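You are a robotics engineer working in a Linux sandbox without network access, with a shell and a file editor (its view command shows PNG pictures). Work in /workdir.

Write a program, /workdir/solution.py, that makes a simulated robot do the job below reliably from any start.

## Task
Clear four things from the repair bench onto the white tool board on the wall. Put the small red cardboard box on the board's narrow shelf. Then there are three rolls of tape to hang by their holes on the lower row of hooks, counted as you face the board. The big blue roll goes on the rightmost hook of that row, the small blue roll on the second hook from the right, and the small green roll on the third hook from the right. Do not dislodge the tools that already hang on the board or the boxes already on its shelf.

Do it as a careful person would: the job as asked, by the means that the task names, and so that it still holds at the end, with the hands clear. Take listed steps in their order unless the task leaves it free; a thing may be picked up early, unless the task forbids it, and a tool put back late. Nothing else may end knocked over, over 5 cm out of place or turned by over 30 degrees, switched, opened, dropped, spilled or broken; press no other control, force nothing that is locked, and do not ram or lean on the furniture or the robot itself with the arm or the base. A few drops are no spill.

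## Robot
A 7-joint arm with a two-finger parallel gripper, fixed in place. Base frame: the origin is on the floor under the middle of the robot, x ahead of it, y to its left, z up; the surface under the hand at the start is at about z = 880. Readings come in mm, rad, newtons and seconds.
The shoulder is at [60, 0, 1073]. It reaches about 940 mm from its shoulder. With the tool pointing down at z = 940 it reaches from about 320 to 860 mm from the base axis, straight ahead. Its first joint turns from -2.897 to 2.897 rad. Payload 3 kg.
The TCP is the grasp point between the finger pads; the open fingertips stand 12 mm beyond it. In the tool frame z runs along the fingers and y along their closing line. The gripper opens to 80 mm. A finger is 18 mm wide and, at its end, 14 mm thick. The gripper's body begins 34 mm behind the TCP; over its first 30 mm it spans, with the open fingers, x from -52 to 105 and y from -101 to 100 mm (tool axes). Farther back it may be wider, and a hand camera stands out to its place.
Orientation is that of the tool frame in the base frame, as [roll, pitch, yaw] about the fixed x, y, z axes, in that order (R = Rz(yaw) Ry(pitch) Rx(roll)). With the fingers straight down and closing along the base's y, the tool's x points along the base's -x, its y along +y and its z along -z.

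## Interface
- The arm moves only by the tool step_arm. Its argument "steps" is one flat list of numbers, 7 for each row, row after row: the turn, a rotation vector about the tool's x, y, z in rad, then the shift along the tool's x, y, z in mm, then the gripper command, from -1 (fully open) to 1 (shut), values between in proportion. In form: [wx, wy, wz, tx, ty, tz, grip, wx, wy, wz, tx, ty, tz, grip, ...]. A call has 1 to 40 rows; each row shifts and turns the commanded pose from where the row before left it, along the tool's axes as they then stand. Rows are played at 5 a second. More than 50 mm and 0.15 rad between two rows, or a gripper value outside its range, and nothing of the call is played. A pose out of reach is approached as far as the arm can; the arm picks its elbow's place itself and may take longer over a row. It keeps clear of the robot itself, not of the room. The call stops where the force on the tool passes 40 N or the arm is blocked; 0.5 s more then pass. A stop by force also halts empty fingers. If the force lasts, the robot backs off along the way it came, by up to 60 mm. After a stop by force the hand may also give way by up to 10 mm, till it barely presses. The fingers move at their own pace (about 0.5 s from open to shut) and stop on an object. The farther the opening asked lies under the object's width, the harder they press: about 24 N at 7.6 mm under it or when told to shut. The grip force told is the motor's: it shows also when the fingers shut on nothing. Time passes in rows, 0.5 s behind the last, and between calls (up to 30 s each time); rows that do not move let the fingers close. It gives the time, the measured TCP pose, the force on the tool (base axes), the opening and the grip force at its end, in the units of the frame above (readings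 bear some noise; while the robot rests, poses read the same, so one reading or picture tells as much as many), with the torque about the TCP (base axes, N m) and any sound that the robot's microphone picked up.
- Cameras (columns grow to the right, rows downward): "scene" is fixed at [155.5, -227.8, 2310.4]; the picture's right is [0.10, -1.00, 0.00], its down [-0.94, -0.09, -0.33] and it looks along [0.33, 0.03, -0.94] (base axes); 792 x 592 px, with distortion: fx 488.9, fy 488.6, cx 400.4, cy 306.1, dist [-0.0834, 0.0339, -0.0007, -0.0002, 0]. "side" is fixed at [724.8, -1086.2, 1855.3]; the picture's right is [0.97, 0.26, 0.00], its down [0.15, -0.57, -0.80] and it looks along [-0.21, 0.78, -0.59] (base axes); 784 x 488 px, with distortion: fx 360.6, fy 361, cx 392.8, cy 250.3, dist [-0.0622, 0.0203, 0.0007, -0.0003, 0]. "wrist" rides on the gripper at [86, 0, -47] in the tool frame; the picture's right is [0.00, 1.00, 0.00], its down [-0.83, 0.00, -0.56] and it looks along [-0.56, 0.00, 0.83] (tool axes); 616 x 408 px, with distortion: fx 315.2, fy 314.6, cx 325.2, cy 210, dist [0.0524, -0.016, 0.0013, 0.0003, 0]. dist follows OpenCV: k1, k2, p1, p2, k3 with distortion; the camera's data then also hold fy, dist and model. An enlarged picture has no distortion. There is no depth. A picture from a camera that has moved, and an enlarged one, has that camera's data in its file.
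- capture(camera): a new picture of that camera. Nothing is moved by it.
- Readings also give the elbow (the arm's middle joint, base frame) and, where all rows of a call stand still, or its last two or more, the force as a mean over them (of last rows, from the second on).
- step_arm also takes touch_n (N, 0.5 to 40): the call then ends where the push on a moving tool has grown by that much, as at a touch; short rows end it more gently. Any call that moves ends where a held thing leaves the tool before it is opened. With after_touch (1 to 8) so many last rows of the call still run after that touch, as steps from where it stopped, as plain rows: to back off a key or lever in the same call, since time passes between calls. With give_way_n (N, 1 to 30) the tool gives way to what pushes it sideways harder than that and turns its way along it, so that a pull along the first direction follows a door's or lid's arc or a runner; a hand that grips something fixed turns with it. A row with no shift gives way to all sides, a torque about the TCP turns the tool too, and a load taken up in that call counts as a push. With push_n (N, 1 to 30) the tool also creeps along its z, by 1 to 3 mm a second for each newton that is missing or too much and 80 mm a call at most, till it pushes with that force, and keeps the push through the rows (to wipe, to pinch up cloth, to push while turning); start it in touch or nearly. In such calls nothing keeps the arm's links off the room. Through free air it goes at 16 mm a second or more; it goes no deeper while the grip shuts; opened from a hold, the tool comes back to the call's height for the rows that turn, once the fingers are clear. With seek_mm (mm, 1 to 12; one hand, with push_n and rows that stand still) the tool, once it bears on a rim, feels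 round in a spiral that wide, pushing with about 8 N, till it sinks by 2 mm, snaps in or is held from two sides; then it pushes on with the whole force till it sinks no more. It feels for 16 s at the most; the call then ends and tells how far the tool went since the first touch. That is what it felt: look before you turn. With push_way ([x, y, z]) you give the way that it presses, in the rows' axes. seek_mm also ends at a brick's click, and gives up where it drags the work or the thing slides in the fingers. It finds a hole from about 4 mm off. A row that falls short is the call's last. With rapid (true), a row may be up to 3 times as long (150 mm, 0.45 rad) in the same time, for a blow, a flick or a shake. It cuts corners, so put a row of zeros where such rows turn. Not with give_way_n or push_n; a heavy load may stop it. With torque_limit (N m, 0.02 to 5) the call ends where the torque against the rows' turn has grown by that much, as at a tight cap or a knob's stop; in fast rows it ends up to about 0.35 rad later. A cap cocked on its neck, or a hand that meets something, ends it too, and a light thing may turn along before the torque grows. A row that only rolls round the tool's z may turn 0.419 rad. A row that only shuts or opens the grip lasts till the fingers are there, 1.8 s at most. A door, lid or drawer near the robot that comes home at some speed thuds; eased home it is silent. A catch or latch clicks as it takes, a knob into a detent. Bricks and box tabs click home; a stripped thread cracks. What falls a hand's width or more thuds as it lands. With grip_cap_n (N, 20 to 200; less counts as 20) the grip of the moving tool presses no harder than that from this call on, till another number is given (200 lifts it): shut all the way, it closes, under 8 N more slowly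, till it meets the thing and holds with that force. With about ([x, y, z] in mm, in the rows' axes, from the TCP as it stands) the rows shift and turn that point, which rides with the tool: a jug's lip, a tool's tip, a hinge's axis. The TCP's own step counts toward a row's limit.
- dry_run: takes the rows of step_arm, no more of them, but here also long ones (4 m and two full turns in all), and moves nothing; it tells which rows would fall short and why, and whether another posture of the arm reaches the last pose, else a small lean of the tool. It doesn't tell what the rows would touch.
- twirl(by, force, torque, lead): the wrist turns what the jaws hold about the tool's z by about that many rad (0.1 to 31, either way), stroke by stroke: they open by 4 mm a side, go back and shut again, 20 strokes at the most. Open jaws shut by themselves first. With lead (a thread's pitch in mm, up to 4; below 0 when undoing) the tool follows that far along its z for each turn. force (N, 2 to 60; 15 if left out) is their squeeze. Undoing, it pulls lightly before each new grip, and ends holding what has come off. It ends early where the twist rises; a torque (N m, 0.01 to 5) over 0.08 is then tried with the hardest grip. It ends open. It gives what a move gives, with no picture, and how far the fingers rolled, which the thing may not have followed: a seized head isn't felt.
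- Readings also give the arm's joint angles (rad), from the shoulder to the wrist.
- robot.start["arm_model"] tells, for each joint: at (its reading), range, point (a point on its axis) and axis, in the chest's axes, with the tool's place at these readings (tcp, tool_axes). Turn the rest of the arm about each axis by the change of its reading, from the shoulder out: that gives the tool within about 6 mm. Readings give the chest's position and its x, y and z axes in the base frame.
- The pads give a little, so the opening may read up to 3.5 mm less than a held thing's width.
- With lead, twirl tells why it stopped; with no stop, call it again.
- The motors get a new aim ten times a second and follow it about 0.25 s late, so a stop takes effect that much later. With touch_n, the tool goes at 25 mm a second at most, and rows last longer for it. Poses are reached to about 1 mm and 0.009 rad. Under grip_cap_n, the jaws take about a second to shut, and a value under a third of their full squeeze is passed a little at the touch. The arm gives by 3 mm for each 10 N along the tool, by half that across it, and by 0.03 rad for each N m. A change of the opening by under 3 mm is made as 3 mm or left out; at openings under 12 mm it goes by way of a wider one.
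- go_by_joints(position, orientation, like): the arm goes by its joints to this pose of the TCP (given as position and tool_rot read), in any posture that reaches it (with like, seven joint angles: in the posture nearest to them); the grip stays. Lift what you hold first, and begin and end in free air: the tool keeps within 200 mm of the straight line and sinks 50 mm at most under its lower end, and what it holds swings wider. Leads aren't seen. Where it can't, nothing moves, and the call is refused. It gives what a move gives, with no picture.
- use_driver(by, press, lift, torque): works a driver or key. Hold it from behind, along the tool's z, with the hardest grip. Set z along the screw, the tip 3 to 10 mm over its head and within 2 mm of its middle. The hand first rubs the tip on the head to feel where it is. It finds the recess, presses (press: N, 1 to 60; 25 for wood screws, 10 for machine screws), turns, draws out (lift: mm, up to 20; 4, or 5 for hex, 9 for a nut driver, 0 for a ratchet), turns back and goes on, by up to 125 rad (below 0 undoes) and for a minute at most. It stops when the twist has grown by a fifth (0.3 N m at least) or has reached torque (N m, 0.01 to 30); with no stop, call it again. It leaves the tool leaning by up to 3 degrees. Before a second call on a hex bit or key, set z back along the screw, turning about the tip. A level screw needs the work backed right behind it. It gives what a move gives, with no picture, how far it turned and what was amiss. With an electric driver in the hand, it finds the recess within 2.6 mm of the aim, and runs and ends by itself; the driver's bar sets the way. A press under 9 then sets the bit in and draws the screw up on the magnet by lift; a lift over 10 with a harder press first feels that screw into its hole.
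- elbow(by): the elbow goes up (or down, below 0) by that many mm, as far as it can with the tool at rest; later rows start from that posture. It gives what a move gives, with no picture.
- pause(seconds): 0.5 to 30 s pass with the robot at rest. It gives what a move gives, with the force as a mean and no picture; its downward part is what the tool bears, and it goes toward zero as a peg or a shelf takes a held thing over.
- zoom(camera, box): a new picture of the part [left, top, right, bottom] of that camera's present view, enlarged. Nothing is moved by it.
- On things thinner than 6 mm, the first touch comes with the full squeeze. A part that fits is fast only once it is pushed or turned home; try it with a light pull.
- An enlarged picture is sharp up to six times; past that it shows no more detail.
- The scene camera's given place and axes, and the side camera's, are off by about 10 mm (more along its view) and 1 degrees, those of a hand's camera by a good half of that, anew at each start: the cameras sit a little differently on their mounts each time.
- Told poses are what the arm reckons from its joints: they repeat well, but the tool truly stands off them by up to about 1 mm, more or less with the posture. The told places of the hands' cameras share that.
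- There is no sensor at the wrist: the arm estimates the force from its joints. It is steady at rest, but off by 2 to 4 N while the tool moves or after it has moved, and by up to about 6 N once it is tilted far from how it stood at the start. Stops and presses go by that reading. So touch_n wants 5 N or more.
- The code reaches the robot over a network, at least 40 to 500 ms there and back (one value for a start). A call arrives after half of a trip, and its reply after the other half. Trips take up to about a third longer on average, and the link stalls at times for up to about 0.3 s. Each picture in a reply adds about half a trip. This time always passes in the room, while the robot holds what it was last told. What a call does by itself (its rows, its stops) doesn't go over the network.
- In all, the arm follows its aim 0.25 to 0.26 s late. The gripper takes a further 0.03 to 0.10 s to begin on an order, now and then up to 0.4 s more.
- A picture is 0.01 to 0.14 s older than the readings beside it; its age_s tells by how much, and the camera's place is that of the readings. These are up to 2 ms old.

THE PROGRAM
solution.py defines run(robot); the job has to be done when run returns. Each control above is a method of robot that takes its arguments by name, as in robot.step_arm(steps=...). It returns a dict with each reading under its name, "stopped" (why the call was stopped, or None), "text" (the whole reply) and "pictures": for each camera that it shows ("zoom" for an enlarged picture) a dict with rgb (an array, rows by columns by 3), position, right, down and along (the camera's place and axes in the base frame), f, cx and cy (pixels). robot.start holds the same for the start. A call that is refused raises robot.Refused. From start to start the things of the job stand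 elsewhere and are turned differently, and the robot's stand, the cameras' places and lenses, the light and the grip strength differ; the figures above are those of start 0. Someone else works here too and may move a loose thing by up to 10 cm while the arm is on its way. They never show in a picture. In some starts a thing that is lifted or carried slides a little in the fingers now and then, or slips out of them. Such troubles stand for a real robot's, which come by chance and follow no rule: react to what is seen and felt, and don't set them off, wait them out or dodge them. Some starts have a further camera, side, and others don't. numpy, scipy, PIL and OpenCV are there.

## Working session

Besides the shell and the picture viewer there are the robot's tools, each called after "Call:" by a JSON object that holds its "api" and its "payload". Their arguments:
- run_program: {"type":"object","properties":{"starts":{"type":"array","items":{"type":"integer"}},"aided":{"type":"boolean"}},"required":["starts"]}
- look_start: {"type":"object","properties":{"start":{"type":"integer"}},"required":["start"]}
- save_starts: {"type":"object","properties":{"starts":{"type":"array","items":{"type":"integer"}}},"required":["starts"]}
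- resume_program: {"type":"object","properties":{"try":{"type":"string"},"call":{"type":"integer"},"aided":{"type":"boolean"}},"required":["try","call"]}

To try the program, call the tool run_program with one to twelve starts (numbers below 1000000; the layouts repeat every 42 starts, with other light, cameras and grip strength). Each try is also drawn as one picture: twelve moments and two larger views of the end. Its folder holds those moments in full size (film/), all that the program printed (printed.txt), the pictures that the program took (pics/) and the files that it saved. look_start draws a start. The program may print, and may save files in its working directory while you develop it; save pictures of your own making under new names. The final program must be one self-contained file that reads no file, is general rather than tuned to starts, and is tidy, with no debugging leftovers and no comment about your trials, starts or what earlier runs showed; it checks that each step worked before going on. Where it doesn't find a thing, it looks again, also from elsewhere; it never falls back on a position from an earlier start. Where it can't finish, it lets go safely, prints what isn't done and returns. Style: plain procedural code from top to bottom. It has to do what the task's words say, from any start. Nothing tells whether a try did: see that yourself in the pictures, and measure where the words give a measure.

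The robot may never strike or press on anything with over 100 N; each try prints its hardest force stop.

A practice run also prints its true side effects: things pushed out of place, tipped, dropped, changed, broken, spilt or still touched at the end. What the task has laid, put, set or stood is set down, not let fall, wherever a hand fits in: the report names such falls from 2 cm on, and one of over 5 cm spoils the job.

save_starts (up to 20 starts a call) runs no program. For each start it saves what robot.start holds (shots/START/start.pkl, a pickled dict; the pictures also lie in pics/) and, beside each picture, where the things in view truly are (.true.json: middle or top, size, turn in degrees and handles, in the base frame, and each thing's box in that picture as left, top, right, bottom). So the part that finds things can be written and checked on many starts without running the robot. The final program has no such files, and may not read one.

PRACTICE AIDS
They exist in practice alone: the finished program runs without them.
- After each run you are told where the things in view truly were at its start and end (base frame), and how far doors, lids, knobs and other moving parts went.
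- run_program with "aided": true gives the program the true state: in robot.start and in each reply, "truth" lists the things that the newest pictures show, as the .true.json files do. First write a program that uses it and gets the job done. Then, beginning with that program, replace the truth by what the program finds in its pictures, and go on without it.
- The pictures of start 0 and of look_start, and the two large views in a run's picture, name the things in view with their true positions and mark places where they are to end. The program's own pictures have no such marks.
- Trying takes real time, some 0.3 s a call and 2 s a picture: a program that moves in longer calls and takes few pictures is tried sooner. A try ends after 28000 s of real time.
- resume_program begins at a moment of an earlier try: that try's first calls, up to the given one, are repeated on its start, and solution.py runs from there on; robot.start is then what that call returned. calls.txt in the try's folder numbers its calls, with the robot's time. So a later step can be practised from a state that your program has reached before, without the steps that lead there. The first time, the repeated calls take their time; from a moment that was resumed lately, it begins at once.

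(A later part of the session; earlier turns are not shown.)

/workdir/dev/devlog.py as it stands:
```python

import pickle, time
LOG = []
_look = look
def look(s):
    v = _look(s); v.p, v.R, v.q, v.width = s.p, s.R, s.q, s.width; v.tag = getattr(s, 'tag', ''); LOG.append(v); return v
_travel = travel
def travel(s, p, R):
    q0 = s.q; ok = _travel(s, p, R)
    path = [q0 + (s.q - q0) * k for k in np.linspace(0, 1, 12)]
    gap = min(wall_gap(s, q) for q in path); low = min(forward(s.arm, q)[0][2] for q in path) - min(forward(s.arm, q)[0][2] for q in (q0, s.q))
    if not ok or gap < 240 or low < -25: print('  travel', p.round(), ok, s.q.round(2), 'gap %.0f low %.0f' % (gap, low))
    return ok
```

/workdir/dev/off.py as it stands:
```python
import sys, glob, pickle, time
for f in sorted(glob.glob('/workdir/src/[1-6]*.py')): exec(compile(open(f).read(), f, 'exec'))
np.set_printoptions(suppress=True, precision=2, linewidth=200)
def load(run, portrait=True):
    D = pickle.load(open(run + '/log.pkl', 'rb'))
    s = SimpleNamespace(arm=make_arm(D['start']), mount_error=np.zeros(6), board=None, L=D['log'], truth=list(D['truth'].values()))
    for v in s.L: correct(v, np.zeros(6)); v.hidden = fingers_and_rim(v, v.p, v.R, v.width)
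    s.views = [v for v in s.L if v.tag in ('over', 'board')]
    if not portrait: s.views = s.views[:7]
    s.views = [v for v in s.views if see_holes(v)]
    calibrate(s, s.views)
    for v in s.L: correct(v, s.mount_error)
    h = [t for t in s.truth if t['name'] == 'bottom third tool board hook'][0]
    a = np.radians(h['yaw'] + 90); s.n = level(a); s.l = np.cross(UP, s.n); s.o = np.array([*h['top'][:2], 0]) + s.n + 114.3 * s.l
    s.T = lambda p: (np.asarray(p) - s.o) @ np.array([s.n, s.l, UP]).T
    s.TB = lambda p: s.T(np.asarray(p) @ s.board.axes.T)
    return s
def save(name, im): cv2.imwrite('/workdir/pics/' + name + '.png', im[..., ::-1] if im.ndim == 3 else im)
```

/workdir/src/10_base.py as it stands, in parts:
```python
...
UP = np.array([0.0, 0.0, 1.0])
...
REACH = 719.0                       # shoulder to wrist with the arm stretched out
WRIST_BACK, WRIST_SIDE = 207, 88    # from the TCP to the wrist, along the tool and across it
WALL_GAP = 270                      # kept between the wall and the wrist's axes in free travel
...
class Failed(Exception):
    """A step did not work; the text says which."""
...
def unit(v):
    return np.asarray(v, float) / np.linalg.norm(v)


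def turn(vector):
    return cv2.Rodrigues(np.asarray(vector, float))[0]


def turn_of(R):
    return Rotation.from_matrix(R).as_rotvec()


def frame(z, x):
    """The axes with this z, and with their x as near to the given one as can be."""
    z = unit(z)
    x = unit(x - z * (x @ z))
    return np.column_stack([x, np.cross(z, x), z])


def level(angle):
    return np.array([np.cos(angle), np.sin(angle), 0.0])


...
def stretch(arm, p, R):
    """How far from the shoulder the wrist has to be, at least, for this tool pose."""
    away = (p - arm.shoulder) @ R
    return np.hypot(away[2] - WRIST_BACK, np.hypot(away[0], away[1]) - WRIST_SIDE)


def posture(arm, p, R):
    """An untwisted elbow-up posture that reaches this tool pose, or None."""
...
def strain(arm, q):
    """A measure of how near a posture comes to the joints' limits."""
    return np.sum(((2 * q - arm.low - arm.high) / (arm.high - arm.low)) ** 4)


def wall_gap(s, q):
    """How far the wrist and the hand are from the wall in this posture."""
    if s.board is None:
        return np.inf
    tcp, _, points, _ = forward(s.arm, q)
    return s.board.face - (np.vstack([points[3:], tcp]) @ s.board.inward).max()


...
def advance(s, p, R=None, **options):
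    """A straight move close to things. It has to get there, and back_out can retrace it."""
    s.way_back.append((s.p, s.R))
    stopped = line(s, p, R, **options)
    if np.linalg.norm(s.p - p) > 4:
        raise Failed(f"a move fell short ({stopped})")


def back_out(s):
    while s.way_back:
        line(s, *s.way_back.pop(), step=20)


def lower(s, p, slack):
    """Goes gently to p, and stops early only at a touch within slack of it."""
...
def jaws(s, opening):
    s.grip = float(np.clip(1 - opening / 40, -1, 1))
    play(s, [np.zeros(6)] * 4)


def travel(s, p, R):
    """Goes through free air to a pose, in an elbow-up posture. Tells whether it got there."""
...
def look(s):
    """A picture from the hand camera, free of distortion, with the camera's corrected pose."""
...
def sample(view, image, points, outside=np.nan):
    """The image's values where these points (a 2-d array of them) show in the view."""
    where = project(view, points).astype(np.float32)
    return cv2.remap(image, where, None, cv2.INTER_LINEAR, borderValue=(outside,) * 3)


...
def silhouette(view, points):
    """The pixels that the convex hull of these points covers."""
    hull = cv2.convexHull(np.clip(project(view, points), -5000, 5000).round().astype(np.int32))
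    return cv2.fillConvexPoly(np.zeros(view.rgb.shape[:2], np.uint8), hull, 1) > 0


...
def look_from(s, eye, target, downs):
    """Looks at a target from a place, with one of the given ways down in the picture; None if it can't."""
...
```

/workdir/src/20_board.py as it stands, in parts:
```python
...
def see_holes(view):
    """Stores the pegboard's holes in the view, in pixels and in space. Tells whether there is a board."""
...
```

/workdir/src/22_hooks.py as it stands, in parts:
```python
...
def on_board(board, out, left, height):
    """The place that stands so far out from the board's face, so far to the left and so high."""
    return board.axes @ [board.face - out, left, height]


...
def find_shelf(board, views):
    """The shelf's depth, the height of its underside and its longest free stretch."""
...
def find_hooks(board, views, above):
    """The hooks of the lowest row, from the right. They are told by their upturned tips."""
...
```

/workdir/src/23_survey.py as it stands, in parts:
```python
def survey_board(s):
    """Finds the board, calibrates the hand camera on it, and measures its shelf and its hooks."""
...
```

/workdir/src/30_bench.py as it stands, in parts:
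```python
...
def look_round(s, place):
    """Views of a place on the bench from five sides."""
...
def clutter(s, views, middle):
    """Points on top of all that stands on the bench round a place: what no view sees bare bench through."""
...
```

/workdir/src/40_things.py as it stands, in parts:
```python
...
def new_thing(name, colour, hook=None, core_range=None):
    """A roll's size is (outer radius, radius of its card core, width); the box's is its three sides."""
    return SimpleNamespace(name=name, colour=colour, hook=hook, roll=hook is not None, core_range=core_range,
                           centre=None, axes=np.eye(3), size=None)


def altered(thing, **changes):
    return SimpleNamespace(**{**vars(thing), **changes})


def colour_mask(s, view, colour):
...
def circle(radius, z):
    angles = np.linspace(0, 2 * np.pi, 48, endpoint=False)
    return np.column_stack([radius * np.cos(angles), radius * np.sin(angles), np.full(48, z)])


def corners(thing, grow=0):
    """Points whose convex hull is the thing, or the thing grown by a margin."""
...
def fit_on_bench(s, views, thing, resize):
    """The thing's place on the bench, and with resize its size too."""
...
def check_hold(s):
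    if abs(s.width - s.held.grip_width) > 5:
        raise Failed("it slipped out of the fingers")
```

```bash
cd /workdir; cat > src/50_pick.py <<'E'
# ---------------------------------------------------------------- picking up and setting down

def best_plan(s, plans, usable=lambda plan: True):
    """The plan with the least cost and strain of those whose tool poses the arm can run through, or None."""
    best, lowest = None, np.inf
    for plan in sorted(plans, key=lambda plan: plan.cost):
        if plan.cost >= lowest:
            break
        postures = [posture(s.arm, p, R) for p, R in plan.poses]
        if any(q is None for q in postures) or np.ptp(postures, axis=0).max() > 1.8:
            continue
        cost = plan.cost + 10 * max(strain(s.arm, q) for q in postures)
        if cost < lowest and usable(plan):
            best, lowest = plan, cost
    return best


def crowding(tops, p, R, opening):
    """How much the fingers, the gripper's body and the camera would crowd the things that stand around."""
    x, y, z = ((tops - p) @ R).T
    cost = 0
    for back, front, side, end, margin, weight in ((-10, 10, opening / 2 + 16, 12, 10, 20),
                                                   (-52, 35, 101, -34, 30, 1), (0, 105, 35, -34, 30, 1)):
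        gap = np.linalg.norm(np.maximum(0, [back - x, x - front, np.abs(y) - side, z - end]), axis=0)
        cost += weight * np.sum(np.maximum(0, 1 - gap / margin) ** 2)
    return cost


def grasp(thing, tops, p, R, width, opening, cost):
    """A plan to take the thing with the tool at this pose; its 'held' is the thing in the tool's frame."""
    held = altered(thing, centre=(thing.centre - p) @ R, axes=R.T @ thing.axes, grip_width=width, opening=opening)
    return SimpleNamespace(held=held, poses=[(p - 45 * R[:, 2] + 130 * UP, R), (p, R)],
                           cost=cost + crowding(tops, p, R, opening))


def from_above(x, pitch):
    return frame(-UP, x) @ turn(Y * np.radians(pitch))


def box_grasps(box, tops):
    """Across the box's width, and shallow, so that the fingers will clear the shelf's lip."""
    _, width, height = box.size
    for side, pitch, shift in product((1, -1), (0, 12, -12), (0, 12, -12)):
        p = box.centre + shift * box.axes[:, 0] + (height / 2 + 1) * UP
        yield grasp(box, tops, p, from_above(side * box.axes[:, 0], pitch), width, min(width + 22, 80),
                    2 * abs(pitch) + abs(shift))


def roll_grasps(roll, tops):
    """Across a roll that fits between the fingers, else by its wall. A shallow hold reaches farther."""
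    outer, core, width = roll.size
    wall = outer - core + 3
    for angle, pitch in product(np.radians(np.arange(0, 360, 15)), (0, 12, -12, 22, -22)):
        R = from_above(level(angle), pitch)
        top = roll.centre + (width / 2 + 12) * UP
        if outer < 35:
            for overlap, cost in ((width - 5, 0), (width / 2, 40)):
                yield grasp(roll, tops, top - overlap * UP, R, 2 * outer, 80, cost + 2 * abs(pitch))
        else:
            for side in (1, -1):
                p = top - (width - 6) * UP + side * (outer - wall / 2) * R[:, 1]
                yield grasp(roll, tops, p, R, wall, wall + 26, 2 * abs(pitch))


def confirm_place(s, thing):
    seen, rim = fit_on_bench(s, [look(s)], thing, resize=False)
    if rim < 50 or np.linalg.norm(corners(seen) - corners(thing), axis=1)[::1 + 95 * thing.roll].max() > 6:
        raise Failed("it is no longer where it was")


def pick_up(s, thing, plan):
    if plan is None or not travel(s, *plan.poses[0]):
        raise Failed("it lies out of reach")
    above, (p, R) = plan.poses
    jaws(s, plan.held.opening)
    for height in (70, 0):
        advance(s, p - 45 * R[:, 2] + height * UP, R, touch_n=20)
        confirm_place(s, thing)
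    s.way_back.append((s.p, R))
    lower(s, p, 3)
    jaws(s, 0)
    if abs(s.width - plan.held.grip_width) > 5:
        jaws(s, plan.held.opening)
        raise Failed("the fingers did not close on it")
    s.held = altered(plan.held, centre=(thing.centre - s.p) @ s.R * [1, 0, 1] + plan.held.centre * Y,
                     grip_width=s.width)
    s.way_back = []
    line(s, p + 200 * UP, R)
    check_hold(s)


def tool_pose(held, centre, axes):
    """The tool's pose that brings the held thing to this pose."""
    R = axes @ held.axes.T
    return centre - R @ held.centre, R


def carry(s, p, R):
    arrived = travel(s, p, R)
    check_hold(s)
    if not arrived:
        raise Failed("the arm could not carry it there")


def let_go(s, opening):
    check_hold(s)
    jaws(s, opening)
    s.held, s.way_back = None, []


def set_down(s, centre, axes):
    """Puts the held thing on the bench and takes the hand away."""
    carry(s, *tool_pose(s.held, centre + 180 * UP, axes))
    advance(s, *tool_pose(in_hand(s), centre + 25 * UP, axes))
    lower(s, tool_pose(in_hand(s), centre - 3 * UP, axes)[0], 9)
    let_go(s, s.held.opening)
    line(s, s.p - 45 * s.R[:, 2], step=15)
    line(s, s.p + 130 * UP)


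E
cat > src/60_place.py <<'E'
# ---------------------------------------------------------------- onto the shelf

def shelf_place(s, box):
    """How far to the left the box goes: in the free stretch, and away from the hooks above it."""
    low, high = s.shelf.free
    lefts = np.arange(low + box.size[0] / 2 + 10, high - box.size[0] / 2 - 10)
    if len(lefts) == 0:
        raise Failed("the shelf has no room for it")
    room = np.min([np.abs(lefts - hook.left) for hook in s.hooks], axis=0)
    return lefts[np.argmax(np.minimum(room, 70) - 0.1 * np.abs(lefts - (low + high) / 2))]


def shelve(s, box):
    """Sets the box on one edge behind the shelf's lip and eases it flat: the hand can't stand upright there."""
    tops = inspect(s, box)
    left, shelf = shelf_place(s, box), s.shelf
    across, _, upward = (s.board.axes @ turn(-Y * np.radians(40))).T
    pick_up(s, box, best_plan(s, box_grasps(box, tops)))
    width, height = s.held.grip_width + 1, box.size[2]
    far, before, over, low, down = [
        on_board(s.board, out, left, shelf.underside + above) + width / 2 * across + height / 2 * upward
        for out, above in ((WALL_GAP + 10, 53), (shelf.depth + 60, 53), (shelf.depth - 8, 53),
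                           (shelf.depth - 22, 23), (shelf.depth - 22, 4))]
    plan = best_plan(s, [SimpleNamespace(cost=0, axes=axes, poses=[tool_pose(s.held, c, axes) for c in (far, over)])
                         for axes in (frame(upward, s.board.left), frame(upward, -s.board.left))])
    if plan is None:
        raise Failed("the shelf is out of reach")
    carry(s, *plan.poses[0])
    advance(s, *tool_pose(in_hand(s), before, plan.axes))
    advance(s, *tool_pose(in_hand(s), over, plan.axes), step=20)
    advance(s, *tool_pose(in_hand(s), low, plan.axes), step=10)
    lower(s, tool_pose(s.held, down, plan.axes)[0], 11)
    let_go(s, width + 10)
    line(s, s.p + 8 * across, step=4)
    jaws(s, width + 22)
    jaws(s, 80)
    line(s, s.p + 20 * upward, step=10)
    line(s, s.p - (WALL_GAP - shelf.depth + 20) * s.board.inward)


# ---------------------------------------------------------------- onto a hook

def sag(roll, hook):
    """How far the middle of a hanging roll is below the top of the hook's shaft."""
    return np.sqrt(max((roll.size[1] - 3) ** 2 - (hook.span / 2) ** 2, 0))


def threadings(s, held, hook):
    """Plans to thread the upright roll over the hook's tip and lower it behind the tip."""
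    high = min(hook.top + 13 - sag(held, hook), (hook.top + hook.shaft - 3) / 2)
    rest, half = hook.shaft + 4 - sag(held, hook), held.size[2] / 2
    aside = np.sign(hook.left - s.arm.shoulder @ s.board.left)
    for past in (15, 10, 6):
        path = [on_board(s.board, out, hook.left, height)
                for out, height in ((WALL_GAP + 10, high), (hook.out + half + 25, high),
                                    (hook.out - half - past, high), (hook.out - half - 15, rest))]
        for yaw, pitch, spin in product((0, 8, 16), (0, 8), range(0, 360, 30)):
            lean = Rotation.from_euler("ZYX", [aside * yaw, -pitch, spin], degrees=True).as_matrix()
            axes = s.board.axes @ lean @ frame(-X, Z)
            poses = [tool_pose(held, path[k], axes) for k in (0, 2, 3)]
            farthest = max(stretch(s.arm, p, R) for p, R in poses)
            finger_by_hook = abs(held.centre[1]) > 20 and poses[0][0][2] > high - 0.3 * abs(held.centre[1])
            if farthest < REACH - 5 and not finger_by_hook:
                cost = 0.4 * yaw + 0.6 * pitch - 0.8 * past + 0.5 * max(0, farthest - REACH + 30)
                yield SimpleNamespace(cost=cost, poses=poses, path=path, axes=axes)


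def thread(s, hook):
    plan = best_plan(s, threadings(s, s.held, hook))
    if plan is None:
        raise Failed("its hook is out of reach")
    far, before, over, rest = plan.path
    carry(s, *plan.poses[0])
    advance(s, *tool_pose(in_hand(s), before, plan.axes))
    advance(s, *tool_pose(in_hand(s), before, plan.axes))
    advance(s, *tool_pose(s.held, over, plan.axes), step=8)
    advance(s, *tool_pose(in_hand(s), rest, plan.axes), step=5)
    let_go(s, min(s.held.grip_width + 16, 80))
    line(s, s.p - 40 * s.R[:, 2], step=10)
    line(s, s.p + far - before + 20 * s.board.inward)


def over_tip(s, held, hook, side):
    """The farthest-reaching tool pose that has a pinched roll round the hook's tip."""
    tip = on_board(s.board, hook.out + 2, hook.left, hook.top)
    axes = frame(tip - s.arm.shoulder, UP - 0.4 * s.board.inward)
    lever = held.centre + [-WRIST_SIDE, 0, WRIST_BACK]
    play_in_hole = held.size[1] - 5.5
    spare = REACH - 0.7 + np.linalg.norm(lever) + play_in_hole - np.linalg.norm(tip - s.arm.shoulder)
    R = axes @ frame(lever, side * Y).T
    p = tip - (play_in_hole - min(spare, 8)) * axes[:, 2] - R @ held.centre
    return SimpleNamespace(p=p, R=R, up=axes[:, 0], ahead=axes[:, 2], spare=spare, side=side)


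def pinches(s, roll, hook, tops):
    """Plans to take a roll that juts over the bench's edge by its faces: squarely, or by a corner of the pads."""
    square_on = (12 + roll.size[0] - 10) * Z
    by_corner = [-9, 0, 12] + (roll.size[0] - 7) * unit([-WRIST_SIDE - 9, 0, WRIST_BACK + 12])
    for side, (centre, cost, spare) in product((1, -1), ((square_on, 0, 7), (by_corner, 100, 1))):
        R = frame(s.board.inward, side * s.board.left)
        plan = grasp(roll, tops[:0], roll.centre + UP - R @ centre, R, roll.size[2], 50, cost)
        plan.held.centre = centre
        if over_tip(s, plan.held, hook, 1).spare > spare:
            yield plan


def free_edge(s, roll):
    """A clear place at the bench's front edge, beside the robot, and what stands round it."""
    for side in np.sign(roll.centre @ s.board.left) * np.array([1, -1]):
        places = [s.board.axes @ [s.edge + 13, side * aside, roll.centre[2]] for aside in (430, 410, 450, 390, 470)]
        tops = clutter(s, look_round(s, places[0]), places[0])
        tops = tops[np.hypot(*(tops - roll.centre).T[:2]) > roll.size[0] + 8]
        for place in places:
            if np.sum(np.hypot(*(tops - place).T[:2]) < roll.size[0] + 15) < 5:
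                return place, tops
    raise Failed("the bench's edge has no free place")


def move_to_edge(s, roll, tops):
    place, tops_there = free_edge(s, roll)
    pick_up(s, roll, best_plan(s, roll_grasps(roll, tops)))
    plans = [grasp(altered(roll, centre=place, axes=axes), tops_there, *tool_pose(s.held, place, axes), 0, 80, 0)
             for axes in (turn(UP * angle) for angle in np.radians(np.arange(0, 360, 30)))]
    plan = best_plan(s, plans)
    if plan is None:
        raise Failed("the bench's edge is out of reach")
    set_down(s, place, plan.poses[1][1] @ s.held.axes)
    roll.centre = place


def slip_over(s, hook):
    """Lowers a pinched roll over the tip of a far hook; let go, it swings down onto the shaft."""
    plans = [over_tip(s, s.held, hook, side) for side in (1, -1)]
    for plan in plans:
        plan.cost, plan.poses = 0, [(plan.p + 25 * plan.up - back * plan.ahead, plan.R) for back in (180, 20)]
    plan = best_plan(s, plans)
    if plan is None:
        raise Failed("its hook is out of reach")
    carry(s, *plan.poses[0])
    for back, above, step in ((60, 25, 30), (0, 25, 10), (0, 14, 4), (0, -12, 3)):
        aim = over_tip(s, in_hand(s), hook, plan.side)
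        if aim.spare < 0.5:
            raise Failed("its hook is out of reach")
        advance(s, aim.p + above * aim.up - back * aim.ahead, aim.R, step=step)
    let_go(s, 28)
    jaws(s, 50)
    line(s, s.p - 180 * aim.ahead)


def hang(s, roll):
    """Threads the roll on its hook. For a hook too far for that, it is taken anew at the bench's edge."""
    hook = s.hooks[roll.hook]
    tops = inspect(s, roll)
    plan = best_plan(s, roll_grasps(roll, tops), lambda plan: any(threadings(s, plan.held, hook)))
    if plan:
        pick_up(s, roll, plan)
        thread(s, hook)
        return
    if not any(pinches(s, roll, hook, tops)):
        raise Failed("its hook is out of reach")
    if roll.centre @ s.board.inward > s.edge + 17:
        move_to_edge(s, roll, tops)
        tops = inspect(s, roll)
    if roll.centre @ s.board.inward > s.edge + 17:
        raise Failed("it does not jut over the bench's edge")
    pick_up(s, roll, best_plan(s, pinches(s, roll, hook, tops)))
    slip_over(s, hook)


# ---------------------------------------------------------------- checking

def in_place(s, thing):
    """Whether a new picture shows the box on the shelf, or the roll hanging on its hook."""
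    if thing.size is None:
        return False
    if thing.roll:
        hook = s.hooks[thing.hook]
        target = on_board(s.board, hook.out / 2, hook.left, hook.shaft + 3 - sag(thing, hook))
    else:
        target = on_board(s.board, s.shelf.depth / 2, shelf_place(s, thing), s.shelf.underside + 8 + thing.size[2] / 2)
    way = unit(unit((s.arm.shoulder - target) * [1, 1, 0]) - s.board.inward)
    for distance in (400, 440, 480):
        view = look_from(s, target + distance * way + (30 if thing.roll else 170) * UP, target, [UP])
        if view:
            break
    else:
        return False
    mask = colour_mask(s, view, thing.colour)
    if thing.roll:
        ring = circle((thing.size[0] + thing.size[1]) / 2, 0) @ frame(s.board.inward, UP).T
        rings = np.array([target + ring + shift * s.board.inward for shift in np.arange(-40, 41, 5)])
        return sample(view, mask.astype(np.float32), rings, outside=0).mean(1).max() > 0.7
    box = altered(thing, centre=target, axes=frame(UP, s.board.left))
    return mask[silhouette(view, corners(box, 10))].sum() > 0.3 * silhouette(view, corners(box)).sum()


E
cat > src/70_run.py <<'E'
# ---------------------------------------------------------------- the job

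def recover(s, thing):
    """Backs away from the place of a failed step, and puts what is still held back where it lay."""
    back_out(s)
    if s.held and s.width > 4:
        s.held.grip_width = s.width
        try:
            set_down(s, thing.centre, thing.axes)
        except Failed:
            line(s, s.p - max(0, s.p[2] - s.bench) * UP, step=5, touch_n=8)
            jaws(s, 80)
            line(s, s.p + 180 * UP)
    s.held = None
    jaws(s, 80)


def run(robot):
    s = begin(robot)
    things = [new_thing("the red box", "red"),
              new_thing("the big blue roll", "blue", hook=0, core_range=(30, 60)),
              new_thing("the small blue roll", "blue", hook=1, core_range=(12, 30)),
              new_thing("the small green roll", "green", hook=2, core_range=(12, 30))]
    try:
        survey_board(s)
        survey_bench(s, things)
    except Failed as trouble:
        print(f"Nothing is done: {trouble}.")
        return
    for thing in things:
        for _ in range(ATTEMPTS):
            try:
                (hang if thing.roll else shelve)(s, thing)
            except Failed as trouble:
                print(f"Trouble with {thing.name}: {trouble}.")
                recover(s, thing)
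            if in_place(s, thing):
                break
    undone = [thing.name for thing in things if not in_place(s, thing)]
    print(f"Not done: {', '.join(undone)}." if undone else "All four things are on the tool board.")
E
sed -i 's/^PITCH = 25.4 .*/&\nATTEMPTS = 5                        # for each thing/' src/10_base.py
cat > dev/devrun.py <<'E'


# ---- development wrappers
import time as _time
TRUTH = {}
_in_hand = in_hand
def in_hand(s):
    before = s.held; h = _in_hand(s); v = LOG[-1]; v.tag = 'hand ' + h.name[4:]; v.held = h; v.before = before
    d = h.centre - before.centre; a = np.degrees(turn_of(h.axes @ before.axes.T))
    if np.abs(d).max() > 1.5 or np.abs(a).max() > 2: print('   in hand', len(LOG) - 1, d.round(1), a.round(1), h.centre.round(1))
    return h
_confirm = confirm_place
def confirm_place(s, thing):
    try: _confirm(s, thing)
    finally: LOG[-1].tag = 'confirm'; LOG[-1].thing = altered(thing)
_in_place = in_place
def in_place(s, thing):
    r = _in_place(s, thing); LOG[-1].tag = 'check'; return r
_inspect = inspect
def inspect(s, thing):
    s.tag = 'inspect'; r = _inspect(s, thing); s.tag = ''
    print(thing.name, thing.centre.round(1), thing.size.round(1), 'bench', s.bench, 'tops', len(r)); return r
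_pick = pick_up
def pick_up(s, thing, plan):
    if plan: print('   grasp cost %.0f' % plan.cost, plan.held.centre.round(), 'pitch %.0f' % np.degrees(np.arccos(-plan.poses[1][1][2, 2])))
    _pick(s, thing, plan)
_line = line
def line(s, p, R=None, step=30, **o):
    r = _line(s, p, R, step, **o)
    if r or np.linalg.norm(s.p - p) > 2.5: print('   line off', (s.p - p).round(1), s.q.round(1), (r or '')[:70])
    return r
_let_go = let_go
def let_go(s, opening):
    c = s.p + s.R @ s.held.centre
    print('   let go at', c.round(1), 'stretch %.0f' % stretch(s.arm, s.p, s.R), s.q.round(1)); _let_go(s, opening)
_begin = begin
S = []
def begin(robot):
    S.append(_begin(robot)); return S[0]
_sb = survey_bench
def survey_bench(s, things):
    s.tag = 'sweep'; _sb(s, things); s.tag = ''
    print('shelf', s.shelf.depth, round(s.shelf.underside, 1), [round(x) for x in s.shelf.free], 'hooks', [[round(float(x), 1) for x in (h.out, h.left, h.top, h.shaft, h.span)] for h in s.hooks[:3]], 'edge', s.edge)
_run = run
def run(robot):
    t = _time.time()
    try: _run(robot)
    finally:
        print('real %.0f s' % (_time.time() - t))
        pickle.dump(dict(log=LOG, s={k: v for k, v in vars(S[0]).items() if k != 'robot'}, start={k: v for k, v in robot.start.items() if k != 'pictures'}), open('log.pkl', 'wb'))
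E
cat > build.sh <<'E'
#!/bin/bash
cd /workdir
if [ "$1" = final ]; then cat src/*.py > solution.py; else cat src/*.py dev/devlog.py dev/devrun.py > solution.py; fi
python -c "import ast;ast.parse(open('/workdir/solution.py').read())" && wc -l solution.py
E
chmod +x build.sh; ./build.sh
cat > dev/t10.py <<'E'
exec(open('/workdir/dev/off.py').read())
s = load(sys.argv[1]); s.q=np.zeros(7); s.bench=880
s.shelf=find_shelf(s.board,s.views); s.hooks=find_hooks(s.board,s.views,s.shelf.underside+90)
for h in s.hooks: print(s.T(on_board(s.board,h.out,h.left,h.top)), h)
W=lambda a,b,c:s.o+a*s.n+b*s.l+c*UP
s.edge=W(-606,0,0)@s.board.inward
for k,(c,size) in enumerate([(W(-497,-620,892),(55.7,41.3,24.3)),(W(-537,-420,889.5),(30.4,20.4,18.7)),(W(-537,-310,889.5),(30.4,20.4,18.7))]):
    r=altered(new_thing('r','blue',k),centre=c,size=np.array(size)); hook=s.hooks[k]; tops=np.zeros((0,3)); t=time.time()
    plan = best_plan(s, roll_grasps(r, tops), lambda plan: any(threadings(s, plan.held, hook)))
    print(k,time.time()-t, plan and (plan.cost,plan.held.centre))
    if plan:
        t=time.time(); p=best_plan(s,threadings(s,plan.held,hook)); print('  ',time.time()-t,p.cost,[(posture(s.arm,*x),stretch(s.arm,*x).round()) for x in p.poses], s.board.axes.T@p.axes[:,2], s.board.axes.T@p.poses[0][1][:,0])
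    else:
        r.centre=s.board.axes@[s.edge+13,-430,889.5]
        for pl in pinches(s,r,hook,tops):
            print(pl.cost,pl.held.centre,[posture(s.arm,*x) for x in pl.poses])
            for side in (1,-1):
                a=over_tip(s,pl.held,hook,side); print('  ',side,a.spare,[posture(s.arm,a.p+25*a.up-b*a.ahead,a.R) for b in (180,20,3)])
E
python dev/t10.py runs/012_start0; python dev/t10.py runs/012_start7;  python dev/t10.py runs/012_start57
```

```text
1240 solution.py
[ -41.68 -369.28 1519.97] namespace(out=np.float64(90.79487261327205), left=np.float64(-389.2906090155392), top=np.float64(1519.97023928195), span=np.float64(21.748459284245314), shaft=np.float64(1501.47023928195))
[ -31.53 -114.94 1518.97] namespace(out=np.float64(80.53768844221105), left=np.float64(-134.95262496405306), top=np.float64(1518.97023928195), span=np.float64(0.0), shaft=np.float64(1500.47023928195))
[ -32.38  114.05 1519.97] namespace(out=np.float64(81.2994011976048), left=np.float64(94.03504851818825), top=np.float64(1519.97023928195), span=np.float64(0.0), shaft=np.float64(1500.47023928195))
0 0.7845988273620605 (np.float64(0.0), array([ -0.  , -47.  ,   5.85]))
   0.08330035209655762 -8.296816950182006 [(array([-0.67, -0.15, -0.02,  1.76,  1.61,  0.69, -2.41]), np.float64(546.0)), (array([-0.61,  0.56,  0.26,  0.88,  1.12,  0.43, -2.01]), np.float64(696.0)), (array([-0.61,  0.52,  0.26,  0.99,  1.27,  0.41, -2.16]), np.float64(684.0))] [-1. -0.  0.] [-0.   -0.71 -0.71]
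1 0.4664950370788574 (np.float64(0.0), array([0.  , 0.  , 7.65]))
   0.29710865020751953 -12.0 [(array([ 0.39, -0.5 , -0.41,  2.06,  0.77, -0.05, -0.7 ]), np.float64(488.0)), (array([-0.26,  0.3 ,  0.19,  1.22,  0.89,  0.1 , -0.68]), np.float64(658.0)), (array([-0.26,  0.29,  0.2 ,  1.26,  1.06,  0.07, -0.85]), np.float64(647.0))] [-1. -0.  0.] [ 0.    0.26 -0.97]
2 0.42105674743652344 (np.float64(0.0), array([0.  , 0.  , 7.65]))
   0.5798954963684082 -12.0 [(array([-0.35, -0.5 ,  0.35,  2.13, -0.4 , -0.11, -1.01]), np.float64(481.0)), (array([ 0.21,  0.27, -0.19,  1.28, -0.74,  0.03, -0.78]), np.float64(652.0)), (array([ 0.22,  0.26, -0.23,  1.31, -0.93, -0.  , -0.58]), np.float64(640.0))] [-1. -0.  0.] [-0. -1.  0.]
[ -42.67 -368.17 1519.85] namespace(out=np.float64(92.36480632008156), left=np.float64(-138.76460269663008), top=np.float64(1519.8494355164758), span=np.float64(20.92858719588787), shaft=np.float64(1501.3494355164758))
[ -31.66 -114.14 1519.35] namespace(out=np.float64(81.0958904109589), left=np.float64(115.24692652283517), top=np.float64(1519.3494355164758), span=np.float64(0.0), shaft=np.float64(1499.8494355164758))
[ -30.85  115.   1520.35] namespace(out=np.float64(80.04651162790698), left=np.float64(344.3900022367466), top=np.float64(1520.3494355164758), span=np.float64(0.0), shaft=np.float64(1499.8494355164758))
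0 0.8328268527984619 (np.float64(0.0), array([-0.  , 47.  ,  5.85]))
   0.4077298641204834 -12.0 [(array([ 1.69, -0.42, -0.87,  2.04,  0.31, -0.22,  0.16]), np.float64(507.0)), (array([ 0.51,  0.53,  0.28,  1.02,  0.66,  0.05, -0.02]), np.float64(686.0)), (array([ 0.45,  0.52,  0.39,  1.09,  0.82, -0.01, -0.22]), np.float64(674.0))] [-1.  0.  0.] [-0.    0.71 -0.71]
1 0.46025967597961426 (np.float64(0.0), array([0.  , 0.  , 7.65]))
   0.6997699737548828 4.233114249665732 [(array([ 0.91, -0.21,  0.05,  1.75, -1.39,  0.17, -0.17]), np.float64(540.0)), (array([ 1.04,  0.67, -0.17,  0.69, -0.47,  0.26, -1.  ]), np.float64(713.0)), (array([ 1.05,  0.64, -0.21,  0.79, -0.55,  0.19, -0.91]), np.float64(707.0))] [-1.  0.  0.] [ 0. -1. -0.]
2 11.213901042938232 None
[ -41.23 -369.4  1520.09] namespace(out=np.float64(90.5914697257202), left=np.float64(-189.58668870722238), top=np.float64(1520.0874809173704), span=np.float64(20.597398195025335), shaft=np.float64(1500.5874809173704))
[ -31.35 -115.04 1518.59] namespace(out=np.float64(80.62921348314607), left=np.float64(64.77634801345147), top=np.float64(1518.5874809173704), span=np.float64(0.0), shaft=np.float64(1500.5874809173704))
[ -30.94  113.74 1519.59] namespace(out=np.float64(80.14404432132964), left=np.float64(293.55350781903604), top=np.float64(1519.5874809173704), span=np.float64(0.0), shaft=np.float64(1500.0874809173704))
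0 0.8126342296600342 (np.float64(0.0), array([-0.  , 47.  ,  5.85]))
   0.10330796241760254 -12.0 [(array([ 0.58, -0.36, -0.05,  1.95,  1.65,  0.25, -0.88]), np.float64(482.0)), (array([ 0.46,  0.35,  0.22,  1.19,  1.22,  0.13, -0.5 ]), np.float64(653.0)), (array([ 0.48,  0.34,  0.19,  1.23,  1.45,  0.12, -0.73]), np.float64(640.0))] [-1.  0.  0.] [-0.    0.71 -0.71]
1 0.4473457336425781 (np.float64(0.0), array([0.  , 0.  , 7.65]))
   0.5401594638824463 -12.0 [(array([ 0.35, -0.46,  0.42,  2.07, -0.52, -0.1 , -0.61]), np.float64(494.0)), (array([ 1.02,  0.35, -0.2 ,  1.18, -0.66,  0.06, -0.58]), np.float64(668.0)), (array([ 1.03,  0.34, -0.24,  1.23, -0.82,  0.02, -0.41]), np.float64(657.0))] [-1.  0.  0.] [ 0.   -0.97 -0.26]
2 9.351803064346313 (np.float64(44.0), array([-2.87,  0.  ,  7.09]))
   0.12639284133911133 7.547263026393704 [(array([ 1.43, -0.14,  0.01,  1.73, -2.18,  0.76, -1.08]), np.float64(552.0)), (array([ 1.33,  0.76, -0.41,  0.53, -1.56,  0.32, -1.41]), np.float64(714.0)), (array([ 1.35,  0.74, -0.41,  0.59, -1.68,  0.33, -1.28]), np.float64(711.0))] [-1.  0.  0.] [-0.37  0.    0.93]
```

```bash
cd /workdir; python - <<'E'
p='src/60_place.py'; t=open(p).read()
t=t.replace('def threadings(s, held, hook):\n    """Plans to thread the upright roll over the hook\'s tip and lower it behind the tip."""','def threadings(s, held, hook, spare):\n    """Plans to thread the upright roll over the hook\'s tip and lower it, with so much reach to spare."""')
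t=t.replace('farthest < REACH - 5 and','farthest < REACH - spare and')
t=t.replace('threadings(s, s.held, hook))','threadings(s, s.held, hook, 3))').replace('threadings(s, plan.held, hook))','threadings(s, plan.held, hook, 7))')
t=t.replace('hook.out + 2, hook.left','hook.out + 3, hook.left').replace('(by_corner, 100, 1)','(by_corner, 100, -1)').replace('aim.spare < 0.5','aim.spare < -2')
open(p,'w').write(t)
E
sed -i 's/threadings(s, plan.held, hook)/threadings(s, plan.held, hook, 7)/; s/threadings(s,plan.held,hook)/threadings(s,plan.held,hook,3)/' dev/t10.py
python dev/t10.py runs/012_start7 | tail -5;  python dev/t10.py runs/012_start57 | tail -2; ./build.sh
```

```text
   1 0.905223004622485 [None, array([ 1.07,  0.57,  0.32,  0.79,  1.8 ,  0.38, -0.64]), array([ 1.04,  0.81,  0.7 ,  0.5 ,  1.15,  0.28, -0.33])]
   -1 0.905223004622485 [None, array([ 1.44,  0.57, -0.32,  0.82, -2.08,  0.5 ,  0.58]), array([ 1.28,  0.76, -0.06,  0.5 , -2.  ,  0.47,  0.33])]
100.0 [-18.48   0.    33.4 ] [None, None]
   1 0.905223004622485 [None, array([ 1.07,  0.57,  0.32,  0.79,  1.8 ,  0.38, -0.64]), array([ 1.04,  0.81,  0.7 ,  0.5 ,  1.15,  0.28, -0.33])]
   -1 0.905223004622485 [None, array([ 1.44,  0.57, -0.32,  0.82, -2.08,  0.5 ,  0.58]), array([ 1.28,  0.76, -0.06,  0.5 , -2.  ,  0.47,  0.33])]
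2 12.109766721725464 (np.float64(64.0), array([-2.49,  0.  , 11.74]))
   0.40520739555358887 4.297030006090949 [(array([ 1.39, -0.15,  0.01,  1.7 , -1.9 ,  0.58, -1.57]), np.float64(553.0)), (array([ 1.3 ,  0.73, -0.31,  0.58, -1.11,  0.28, -2.15]), np.float64(714.0)), (array([ 1.32,  0.68, -0.34,  0.68, -1.28,  0.26, -1.97]), np.float64(708.0))] [-1.  0.  0.] [-0.21  0.25  0.94]
1240 solution.py
```

Call:
{"api": "run_program", "payload": {"starts": [0]}}

```text
start 0: the program crashed; ended at 7 s after 6 calls; force stops 0; side effects: none; picture: runs/013_start0/film.png
truly, at the start (base frame, mm): fret wire box middle [402.0, -438.0, 900.0], turned -152.0 degrees; tool board shelf top [827.0, -20.0, 1308.0], turned -90.0 degrees; insulating tape middle [290.0, -330.0, 889.0], turned 90.0 degrees; bottom second tool board hook top [826.0, 94.0, 1503.0], turned -90.0 degrees; insulating tape middle [290.0, -440.0, 889.0], turned 90.0 degrees; bottom third tool board hook top [826.0, -134.0, 1503.0], turned -90.0 degrees; masking tape middle [330.0, -640.0, 892.0], turned 90.0 degrees; bottom right tool board hook top [819.0, -388.0, 1503.0], turned -90.0 degrees; screw box middle [827.0, 32.0, 1330.0], turned -87.0 degrees; sleeving box middle [827.0, 130.0, 1323.0], turned -89.0 degrees; screw box middle [827.0, -40.0, 1330.0], turned -93.0 degrees; low e tuning peg middle [520.0, -75.0, 979.0], turned to -0.0 degrees (shut 0.0, open 360.0); a string tuning peg middle [520.0, -115.0, 979.0], turned to -0.0 degrees (shut 0.0, open 360.0); low e guitar string middle [483.0, 270.0, 999.0], turned to 0.0 degrees (shut -1.0, open 1.0); a guitar string middle [474.0, 270.0, 999.0], turned to 0.0 degrees (shut -1.0, open 1.0); d guitar string middle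 [465.0, 270.0, 999.0], turned to 0.0 degrees (shut -1.0, open 1.0)
truly, at the end (base frame, mm): fret wire box middle [402.0, -438.0, 900.0], turned -152.0 degrees; tool board shelf top [827.0, -20.0, 1308.0], turned -90.0 degrees; insulating tape middle [290.0, -330.0, 889.0], turned 90.0 degrees; bottom second tool board hook top [826.0, 94.0, 1503.0], turned -90.0 degrees; insulating tape middle [290.0, -440.0, 889.0], turned 90.0 degrees; bottom third tool board hook top [826.0, -134.0, 1503.0], turned -90.0 degrees; masking tape middle [330.0, -640.0, 892.0], turned 90.0 degrees; bottom right tool board hook top [819.0, -388.0, 1503.0], turned -90.0 degrees; sleeving box middle [827.0, 130.0, 1323.0], turned -89.0 degrees; screw box middle [827.0, 32.0, 1330.0], turned -87.0 degrees; screw box middle [827.0, -40.0, 1330.0], turned -93.0 degrees; rubber mallet middle [816.0, 348.0, 1556.0], turned 179.0 degrees; flat screwdriver middle [856.0, 170.0, 1607.0], turned -44.0 degrees; low e guitar string middle [483.0, 270.0, 999.0], turned to 0.0 degrees (shut -1.0, open 1.0); a guitar string middle [474.0, 270.0, 999.0], turned to 0.0 degrees (shut -1.0, open 1.0); d guitar string middle [465.0, 270.0, 999.0], turned to 0.0 degrees (shut -1.0, open 1.0)
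truly, parts that move: low e tuning peg turns from 0 (shut) to 360 (open) degrees: -0 at the start, -0 to -0 on the way, -0 at the end; a string tuning peg turns from 0 (shut) to 360 (open) degrees: -0 at the start, -0 to -0 on the way, -0 at the end; low e guitar string turns from -1 (shut) to 1 (open) degrees: 0 at the start, 0 to 0 on the way, 0 at the end; a guitar string turns from -1 (shut) to 1 (open) degrees: 0 at the start, 0 to 0 on the way, 0 at the end; d guitar string turns from -1 (shut) to 1 (open) degrees: 0 at the start, 0 to 0 on the way, 0 at the end
real 16 s
Traceback (most recent call last):
  File "solution.py", line 1237, in run
    try: _run(robot)
         ~~~~^^^^^^^
  File "solution.py", line 1162, in run
    survey_board(s)
    ~~~~~~~~~~~~^^^
  File "solution.py", line 524, in survey_board
    views += [view] * see_holes(view)
             ~~~~~~~^~~~~~~~~~~~~~~~~
TypeError: can't multiply sequence by non-int of type 'numpy.bool'
```

```bash
cd /workdir; wc -l src/*.py; python - <<'E'
p='src/23_survey.py'; t=open(p).read()
t=t.replace("views += [view] * see_holes(view)\n","if see_holes(view):\n                        views.append(view)\n")
open(p,'w').write(t)
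E
cat > dev/t11.py <<'E'
exec(open('/workdir/dev/off.py').read())
s = load(sys.argv[1]); s.q=np.zeros(7); s.bench=880
s.shelf=find_shelf(s.board,s.views); s.hooks=find_hooks(s.board,s.views,s.shelf.underside+90)
W=lambda a,b,c:s.o+a*s.n+b*s.l+c*UP
s.edge=W(-606,0,0)@s.board.inward
print(s.arm.low,s.arm.high)
r=altered(new_thing('r','blue',2),size=np.array((30.4,20.4,18.7))); hook=s.hooks[2]; tops=np.zeros((0,3))
for aside in (390,430,470):
  r.centre=s.board.axes@[s.edge+13,-aside,889.5]
  for pl in pinches(s,r,hook,tops):
    print(aside,pl.poses[0][1][:,0].round(1),[posture(s.arm,*x) for x in pl.poses])
for side in (1,-1):
    a=over_tip(s,pl.held,hook,side)
    for b in (180,150,120,90,60,20): 
        q=posture(s.arm,a.p+25*a.up-b*a.ahead,a.R); print(side,b,q,q is not None and wall_gap(s,q).round())
E
python dev/t11.py runs/012_start7; ./build.sh
```

```text
  303 src/10_base.py
   70 src/20_board.py
   29 src/21_cal.py
  100 src/22_hooks.py
   32 src/23_survey.py
   89 src/30_bench.py
  198 src/40_things.py
  120 src/50_pick.py
  196 src/60_place.py
   40 src/70_run.py
 1177 total
[-2.86 -1.73 -2.86  0.1  -2.86 -0.58 -3.65] [2.86 1.73 2.86 3.04 2.86 3.12 2.08]
390 [-0.7  0.7  0. ] [array([-0.91, -0.14, -0.03,  2.79,  1.44,  1.64, -1.08]), array([-0.84,  0.33,  0.05,  2.67,  1.57,  1.55, -1.43])]
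390 [ 0.7 -0.7 -0. ] [None, None]
430 [-0.7  0.7  0. ] [array([-0.91, -0.04, -0.01,  2.67,  1.45,  1.64, -1.06]), array([-0.85,  0.38,  0.07,  2.56,  1.56,  1.55, -1.37])]
430 [ 0.7 -0.7 -0. ] [None, None]
470 [-0.7  0.7  0. ] [array([-0.91,  0.05,  0.01,  2.55,  1.47,  1.63, -1.04]), array([-0.86,  0.43,  0.08,  2.45,  1.56,  1.54, -1.31])]
470 [ 0.7 -0.7 -0. ] [None, None]
1 180 None False
1 150 None False
1 120 None False
1 90 [ 1.13  0.21  0.09  1.35  2.24  0.57 -0.94] 210.0
1 60 [ 1.1   0.33  0.15  1.15  2.14  0.5  -0.86] 186.0
1 20 [ 1.07  0.57  0.32  0.79  1.8   0.38 -0.64] 154.0
-1 180 None False
-1 150 None False
-1 120 None False
-1 90 None False
-1 60 None False
-1 20 [ 1.44  0.57 -0.32  0.82 -2.08  0.5   0.58] 151.0
1241 solution.py
```

Call:
{"api": "run_program", "payload": {"starts": [0]}}

```text
start 0: the program ran to its end; ended at 342 s after 226 calls; force stops 0; side effects: none; picture: runs/014_start0/film.png
truly, at the start (base frame, mm): fret wire box middle [402.0, -438.0, 900.0], turned -152.0 degrees; tool board shelf top [827.0, -20.0, 1308.0], turned -90.0 degrees; insulating tape middle [290.0, -330.0, 889.0], turned 90.0 degrees; bottom second tool board hook top [826.0, 94.0, 1503.0], turned -90.0 degrees; insulating tape middle [290.0, -440.0, 889.0], turned 90.0 degrees; bottom third tool board hook top [826.0, -134.0, 1503.0], turned -90.0 degrees; masking tape middle [330.0, -640.0, 892.0], turned 90.0 degrees; bottom right tool board hook top [819.0, -388.0, 1503.0], turned -90.0 degrees; screw box middle [827.0, 32.0, 1330.0], turned -87.0 degrees; sleeving box middle [827.0, 130.0, 1323.0], turned -89.0 degrees; screw box middle [827.0, -40.0, 1330.0], turned -93.0 degrees; low e tuning peg middle [520.0, -75.0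, 979.0], turned to -0.0 degrees (shut 0.0, open 360.0); a string tuning peg middle [520.0, -115.0, 979.0], turned to -0.0 degrees (shut 0.0, open 360.0); low e guitar string middle [483.0, 270.0, 999.0], turned to 0.0 degrees (shut -1.0, open 1.0); a guitar string middle [474.0, 270.0, 999.0], turned to 0.0 degrees (shut -1.0, open 1.0); d guitar string middle [465.0, 270.0, 999.0], turned to 0.0 degrees (shut -1.0, open 1.0)
truly, at the end (base frame, mm): fret wire box middle [825.0, -207.0, 1328.0], turned -89.0 degrees; tool board shelf top [827.0, -20.0, 1308.0], turned -90.0 degrees; insulating tape middle [819.0, 94.0, 1487.0], turned 96.0 degrees; bottom second tool board hook top [826.0, 94.0, 1503.0], turned -90.0 degrees; insulating tape middle [820.0, -134.0, 1486.0], turned 12.0 degrees; bottom third tool board hook top [826.0, -134.0, 1503.0], turned -90.0 degrees; masking tape middle [820.0, -388.0, 1468.0], turned 93.0 degrees; bottom right tool board hook top [819.0, -388.0, 1503.0], turned -90.0 degrees; flat screwdriver middle [856.0, 170.0, 1607.0], turned -44.0 degrees; screw box middle [827.0, 32.0, 1330.0], turned -87.0 degrees; sleeving box middle [827.0, 130.0, 1323.0], turned -89.0 degrees; screw box middle [827.0, -40.0, 1330.0], turned -93.0 degrees; rubber mallet middle [816.0, 348.0, 1556.0], turned 179.0 degrees; nut driver middle [855.0, -211.0, 1599.0], turned -165.0 degrees
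truly, parts that move: low e tuning peg turns from 0 (shut) to 360 (open) degrees: -0 at the start, -0 to -0 on the way, -0 at the end; a string tuning peg turns from 0 (shut) to 360 (open) degrees: -0 at the start, -0 to -0 on the way, -0 at the end; low e guitar string turns from -1 (shut) to 1 (open) degrees: 0 at the start, 0 to 0 on the way, 0 at the end; a guitar string turns from -1 (shut) to 1 (open) degrees: 0 at the start, 0 to 0 on the way, 0 at the end; d guitar string turns from -1 (shut) to 1 (open) degrees: 0 at the start, 0 to 0 on the way, 0 at the end; d string tuning peg turns from 0 (shut) to 360 (open) degrees: -0 at the start, -0 to -0 on the way, -0 at the end; high e tuning peg turns from 0 (shut) to 360 (open) degrees: 0 at the start, 0 to 0 on the way, 0 at the end; g string tuning peg turns from 0 (shut) to 360 (open) degrees: 0 at the start, 0 to 0 on the way, 0 at the end
19.3, 1500.8, 0.0], [81.5, 93.0, 1520.3, 1500.8, 0.0]] edge 222.0
the red box [ 403.8 -438.   899.4] [91.6 41.1 37. ] bench 880.9000000000001 tops 2508
   grasp cost 14 [ 0.  0. 19.] pitch 0
   line off [ -0.5   0.  -97.3] [-0.9  0.1 -0.   2.1  0.   1.  -1.4] stopped in row 4: the held thing left the tool; the commanded pose is 
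Trouble with the red box: it slipped out of the fingers.
the red box [ 400.8 -433.7  900. ] [91.3 40.9 37.2] bench 881.4000000000001 tops 2467
   grasp cost 18 [ 0.  0. 20.] pitch 0
   in hand 28 [-0.5 -0.3  2. ] [-0.   1.7 -0. ] [-0.2 -0.3 20.6]
   in hand 29 [ 24.3   0.  -35.2] [0.  0.1 0. ] [ 24.1  -0.3 -14.5]
   line off [-3.1  0.9 10.2] [-0.3  0.4  0.   1.   0.2  1.  -1.9] 
Trouble with the red box: a move fell short (None).
   line off [ 3.7 -0.7 -9.9] [-0.3  0.4  0.   1.   0.2  1.1 -1.9] 
   line off [ 0.7 -0.6  5.6] [-0.7  0.2 -0.2  2.2  0.1  0.7 -1.5] 
   line off [ 0.   0.  35.3] [-0.7  0.2 -0.2  2.2  0.1  0.7 -1.5] stopped in row 2: the force on the tool changed by as much as was aske
the red box [ 422.9 -422.7  899.8] [91.5 41.3 37.8] bench 880.9000000000001 tops 2869
   grasp cost 12 [ 0.  0. 20.] pitch 0
   in hand 40 [-1.  -0.4  1.9] [-0.   1.2 -0. ] [-1.1 -0.4 22.1]
   line off [-0.7  0.6  6.7] [-0.3  0.4  0.   1.1  0.3  1.  -2. ] stopped in row 5: the force on the tool changed by as much as was aske
   let go at [ 804.  -204.5 1338.5] stretch 681 [-0.3  0.4  0.   1.1  0.3  1.  -2. ]
the big blue roll [ 331.5 -640.4  893. ] [55.6 41.3 24.1] bench 880.9000000000001 tops 2408
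   grasp cost 0 [ -0. -47.   6.] pitch 0
   in hand 52 [ 0.5  0.7 -2.5] [ 1.3 -2.   0. ] [  2.6 -45.5   2.6]
   let go at [ 812.7 -389.2 1469.4] stretch 690 [-0.5  0.5  0.1  0.9  1.2  0.5 -2. ]
  travel [ 529. -317. 1535.] True [-0.72 -0.19  0.02  1.42  0.4   1.1  -0.49] gap 238 low 0
the small blue roll [ 291.2 -440.4  889.8] [30.3 20.5 18.8] bench 880.4000000000001 tops 1018
   grasp cost 0 [0. 0. 8.] pitch 0
   in hand 62 [ 1.6 -0.8  5.1] [-0.   0.2  0. ] [ 1.8 -0.8 13.1]
   let go at [ 819.8 -135.2 1487.4] stretch 643 [ 0.6  0.4 -1.   1.2  1.6  0.3 -1. ]
the small green roll [ 291.3 -330.4  889.5] [29.9 20.6 19.1] bench 879.9000000000001 tops 1029
   grasp cost 0 [0. 0. 7.] pitch 0
   in hand 73 [ 3.  -1.   0.7] [ 0.6  3.  -0. ] [ 2.6 -1.   8.2]
   in hand 74 [-2.   0.4 -0.1] [-0.  -0.3  0. ] [ 0.6 -0.7  8.2]
   let go at [ 819.    93.4 1487.8] stretch 640 [-0.7  0.4  1.   1.3 -1.5  0.2 -0.5]
All four things are on the tool board.
real 902 s
```

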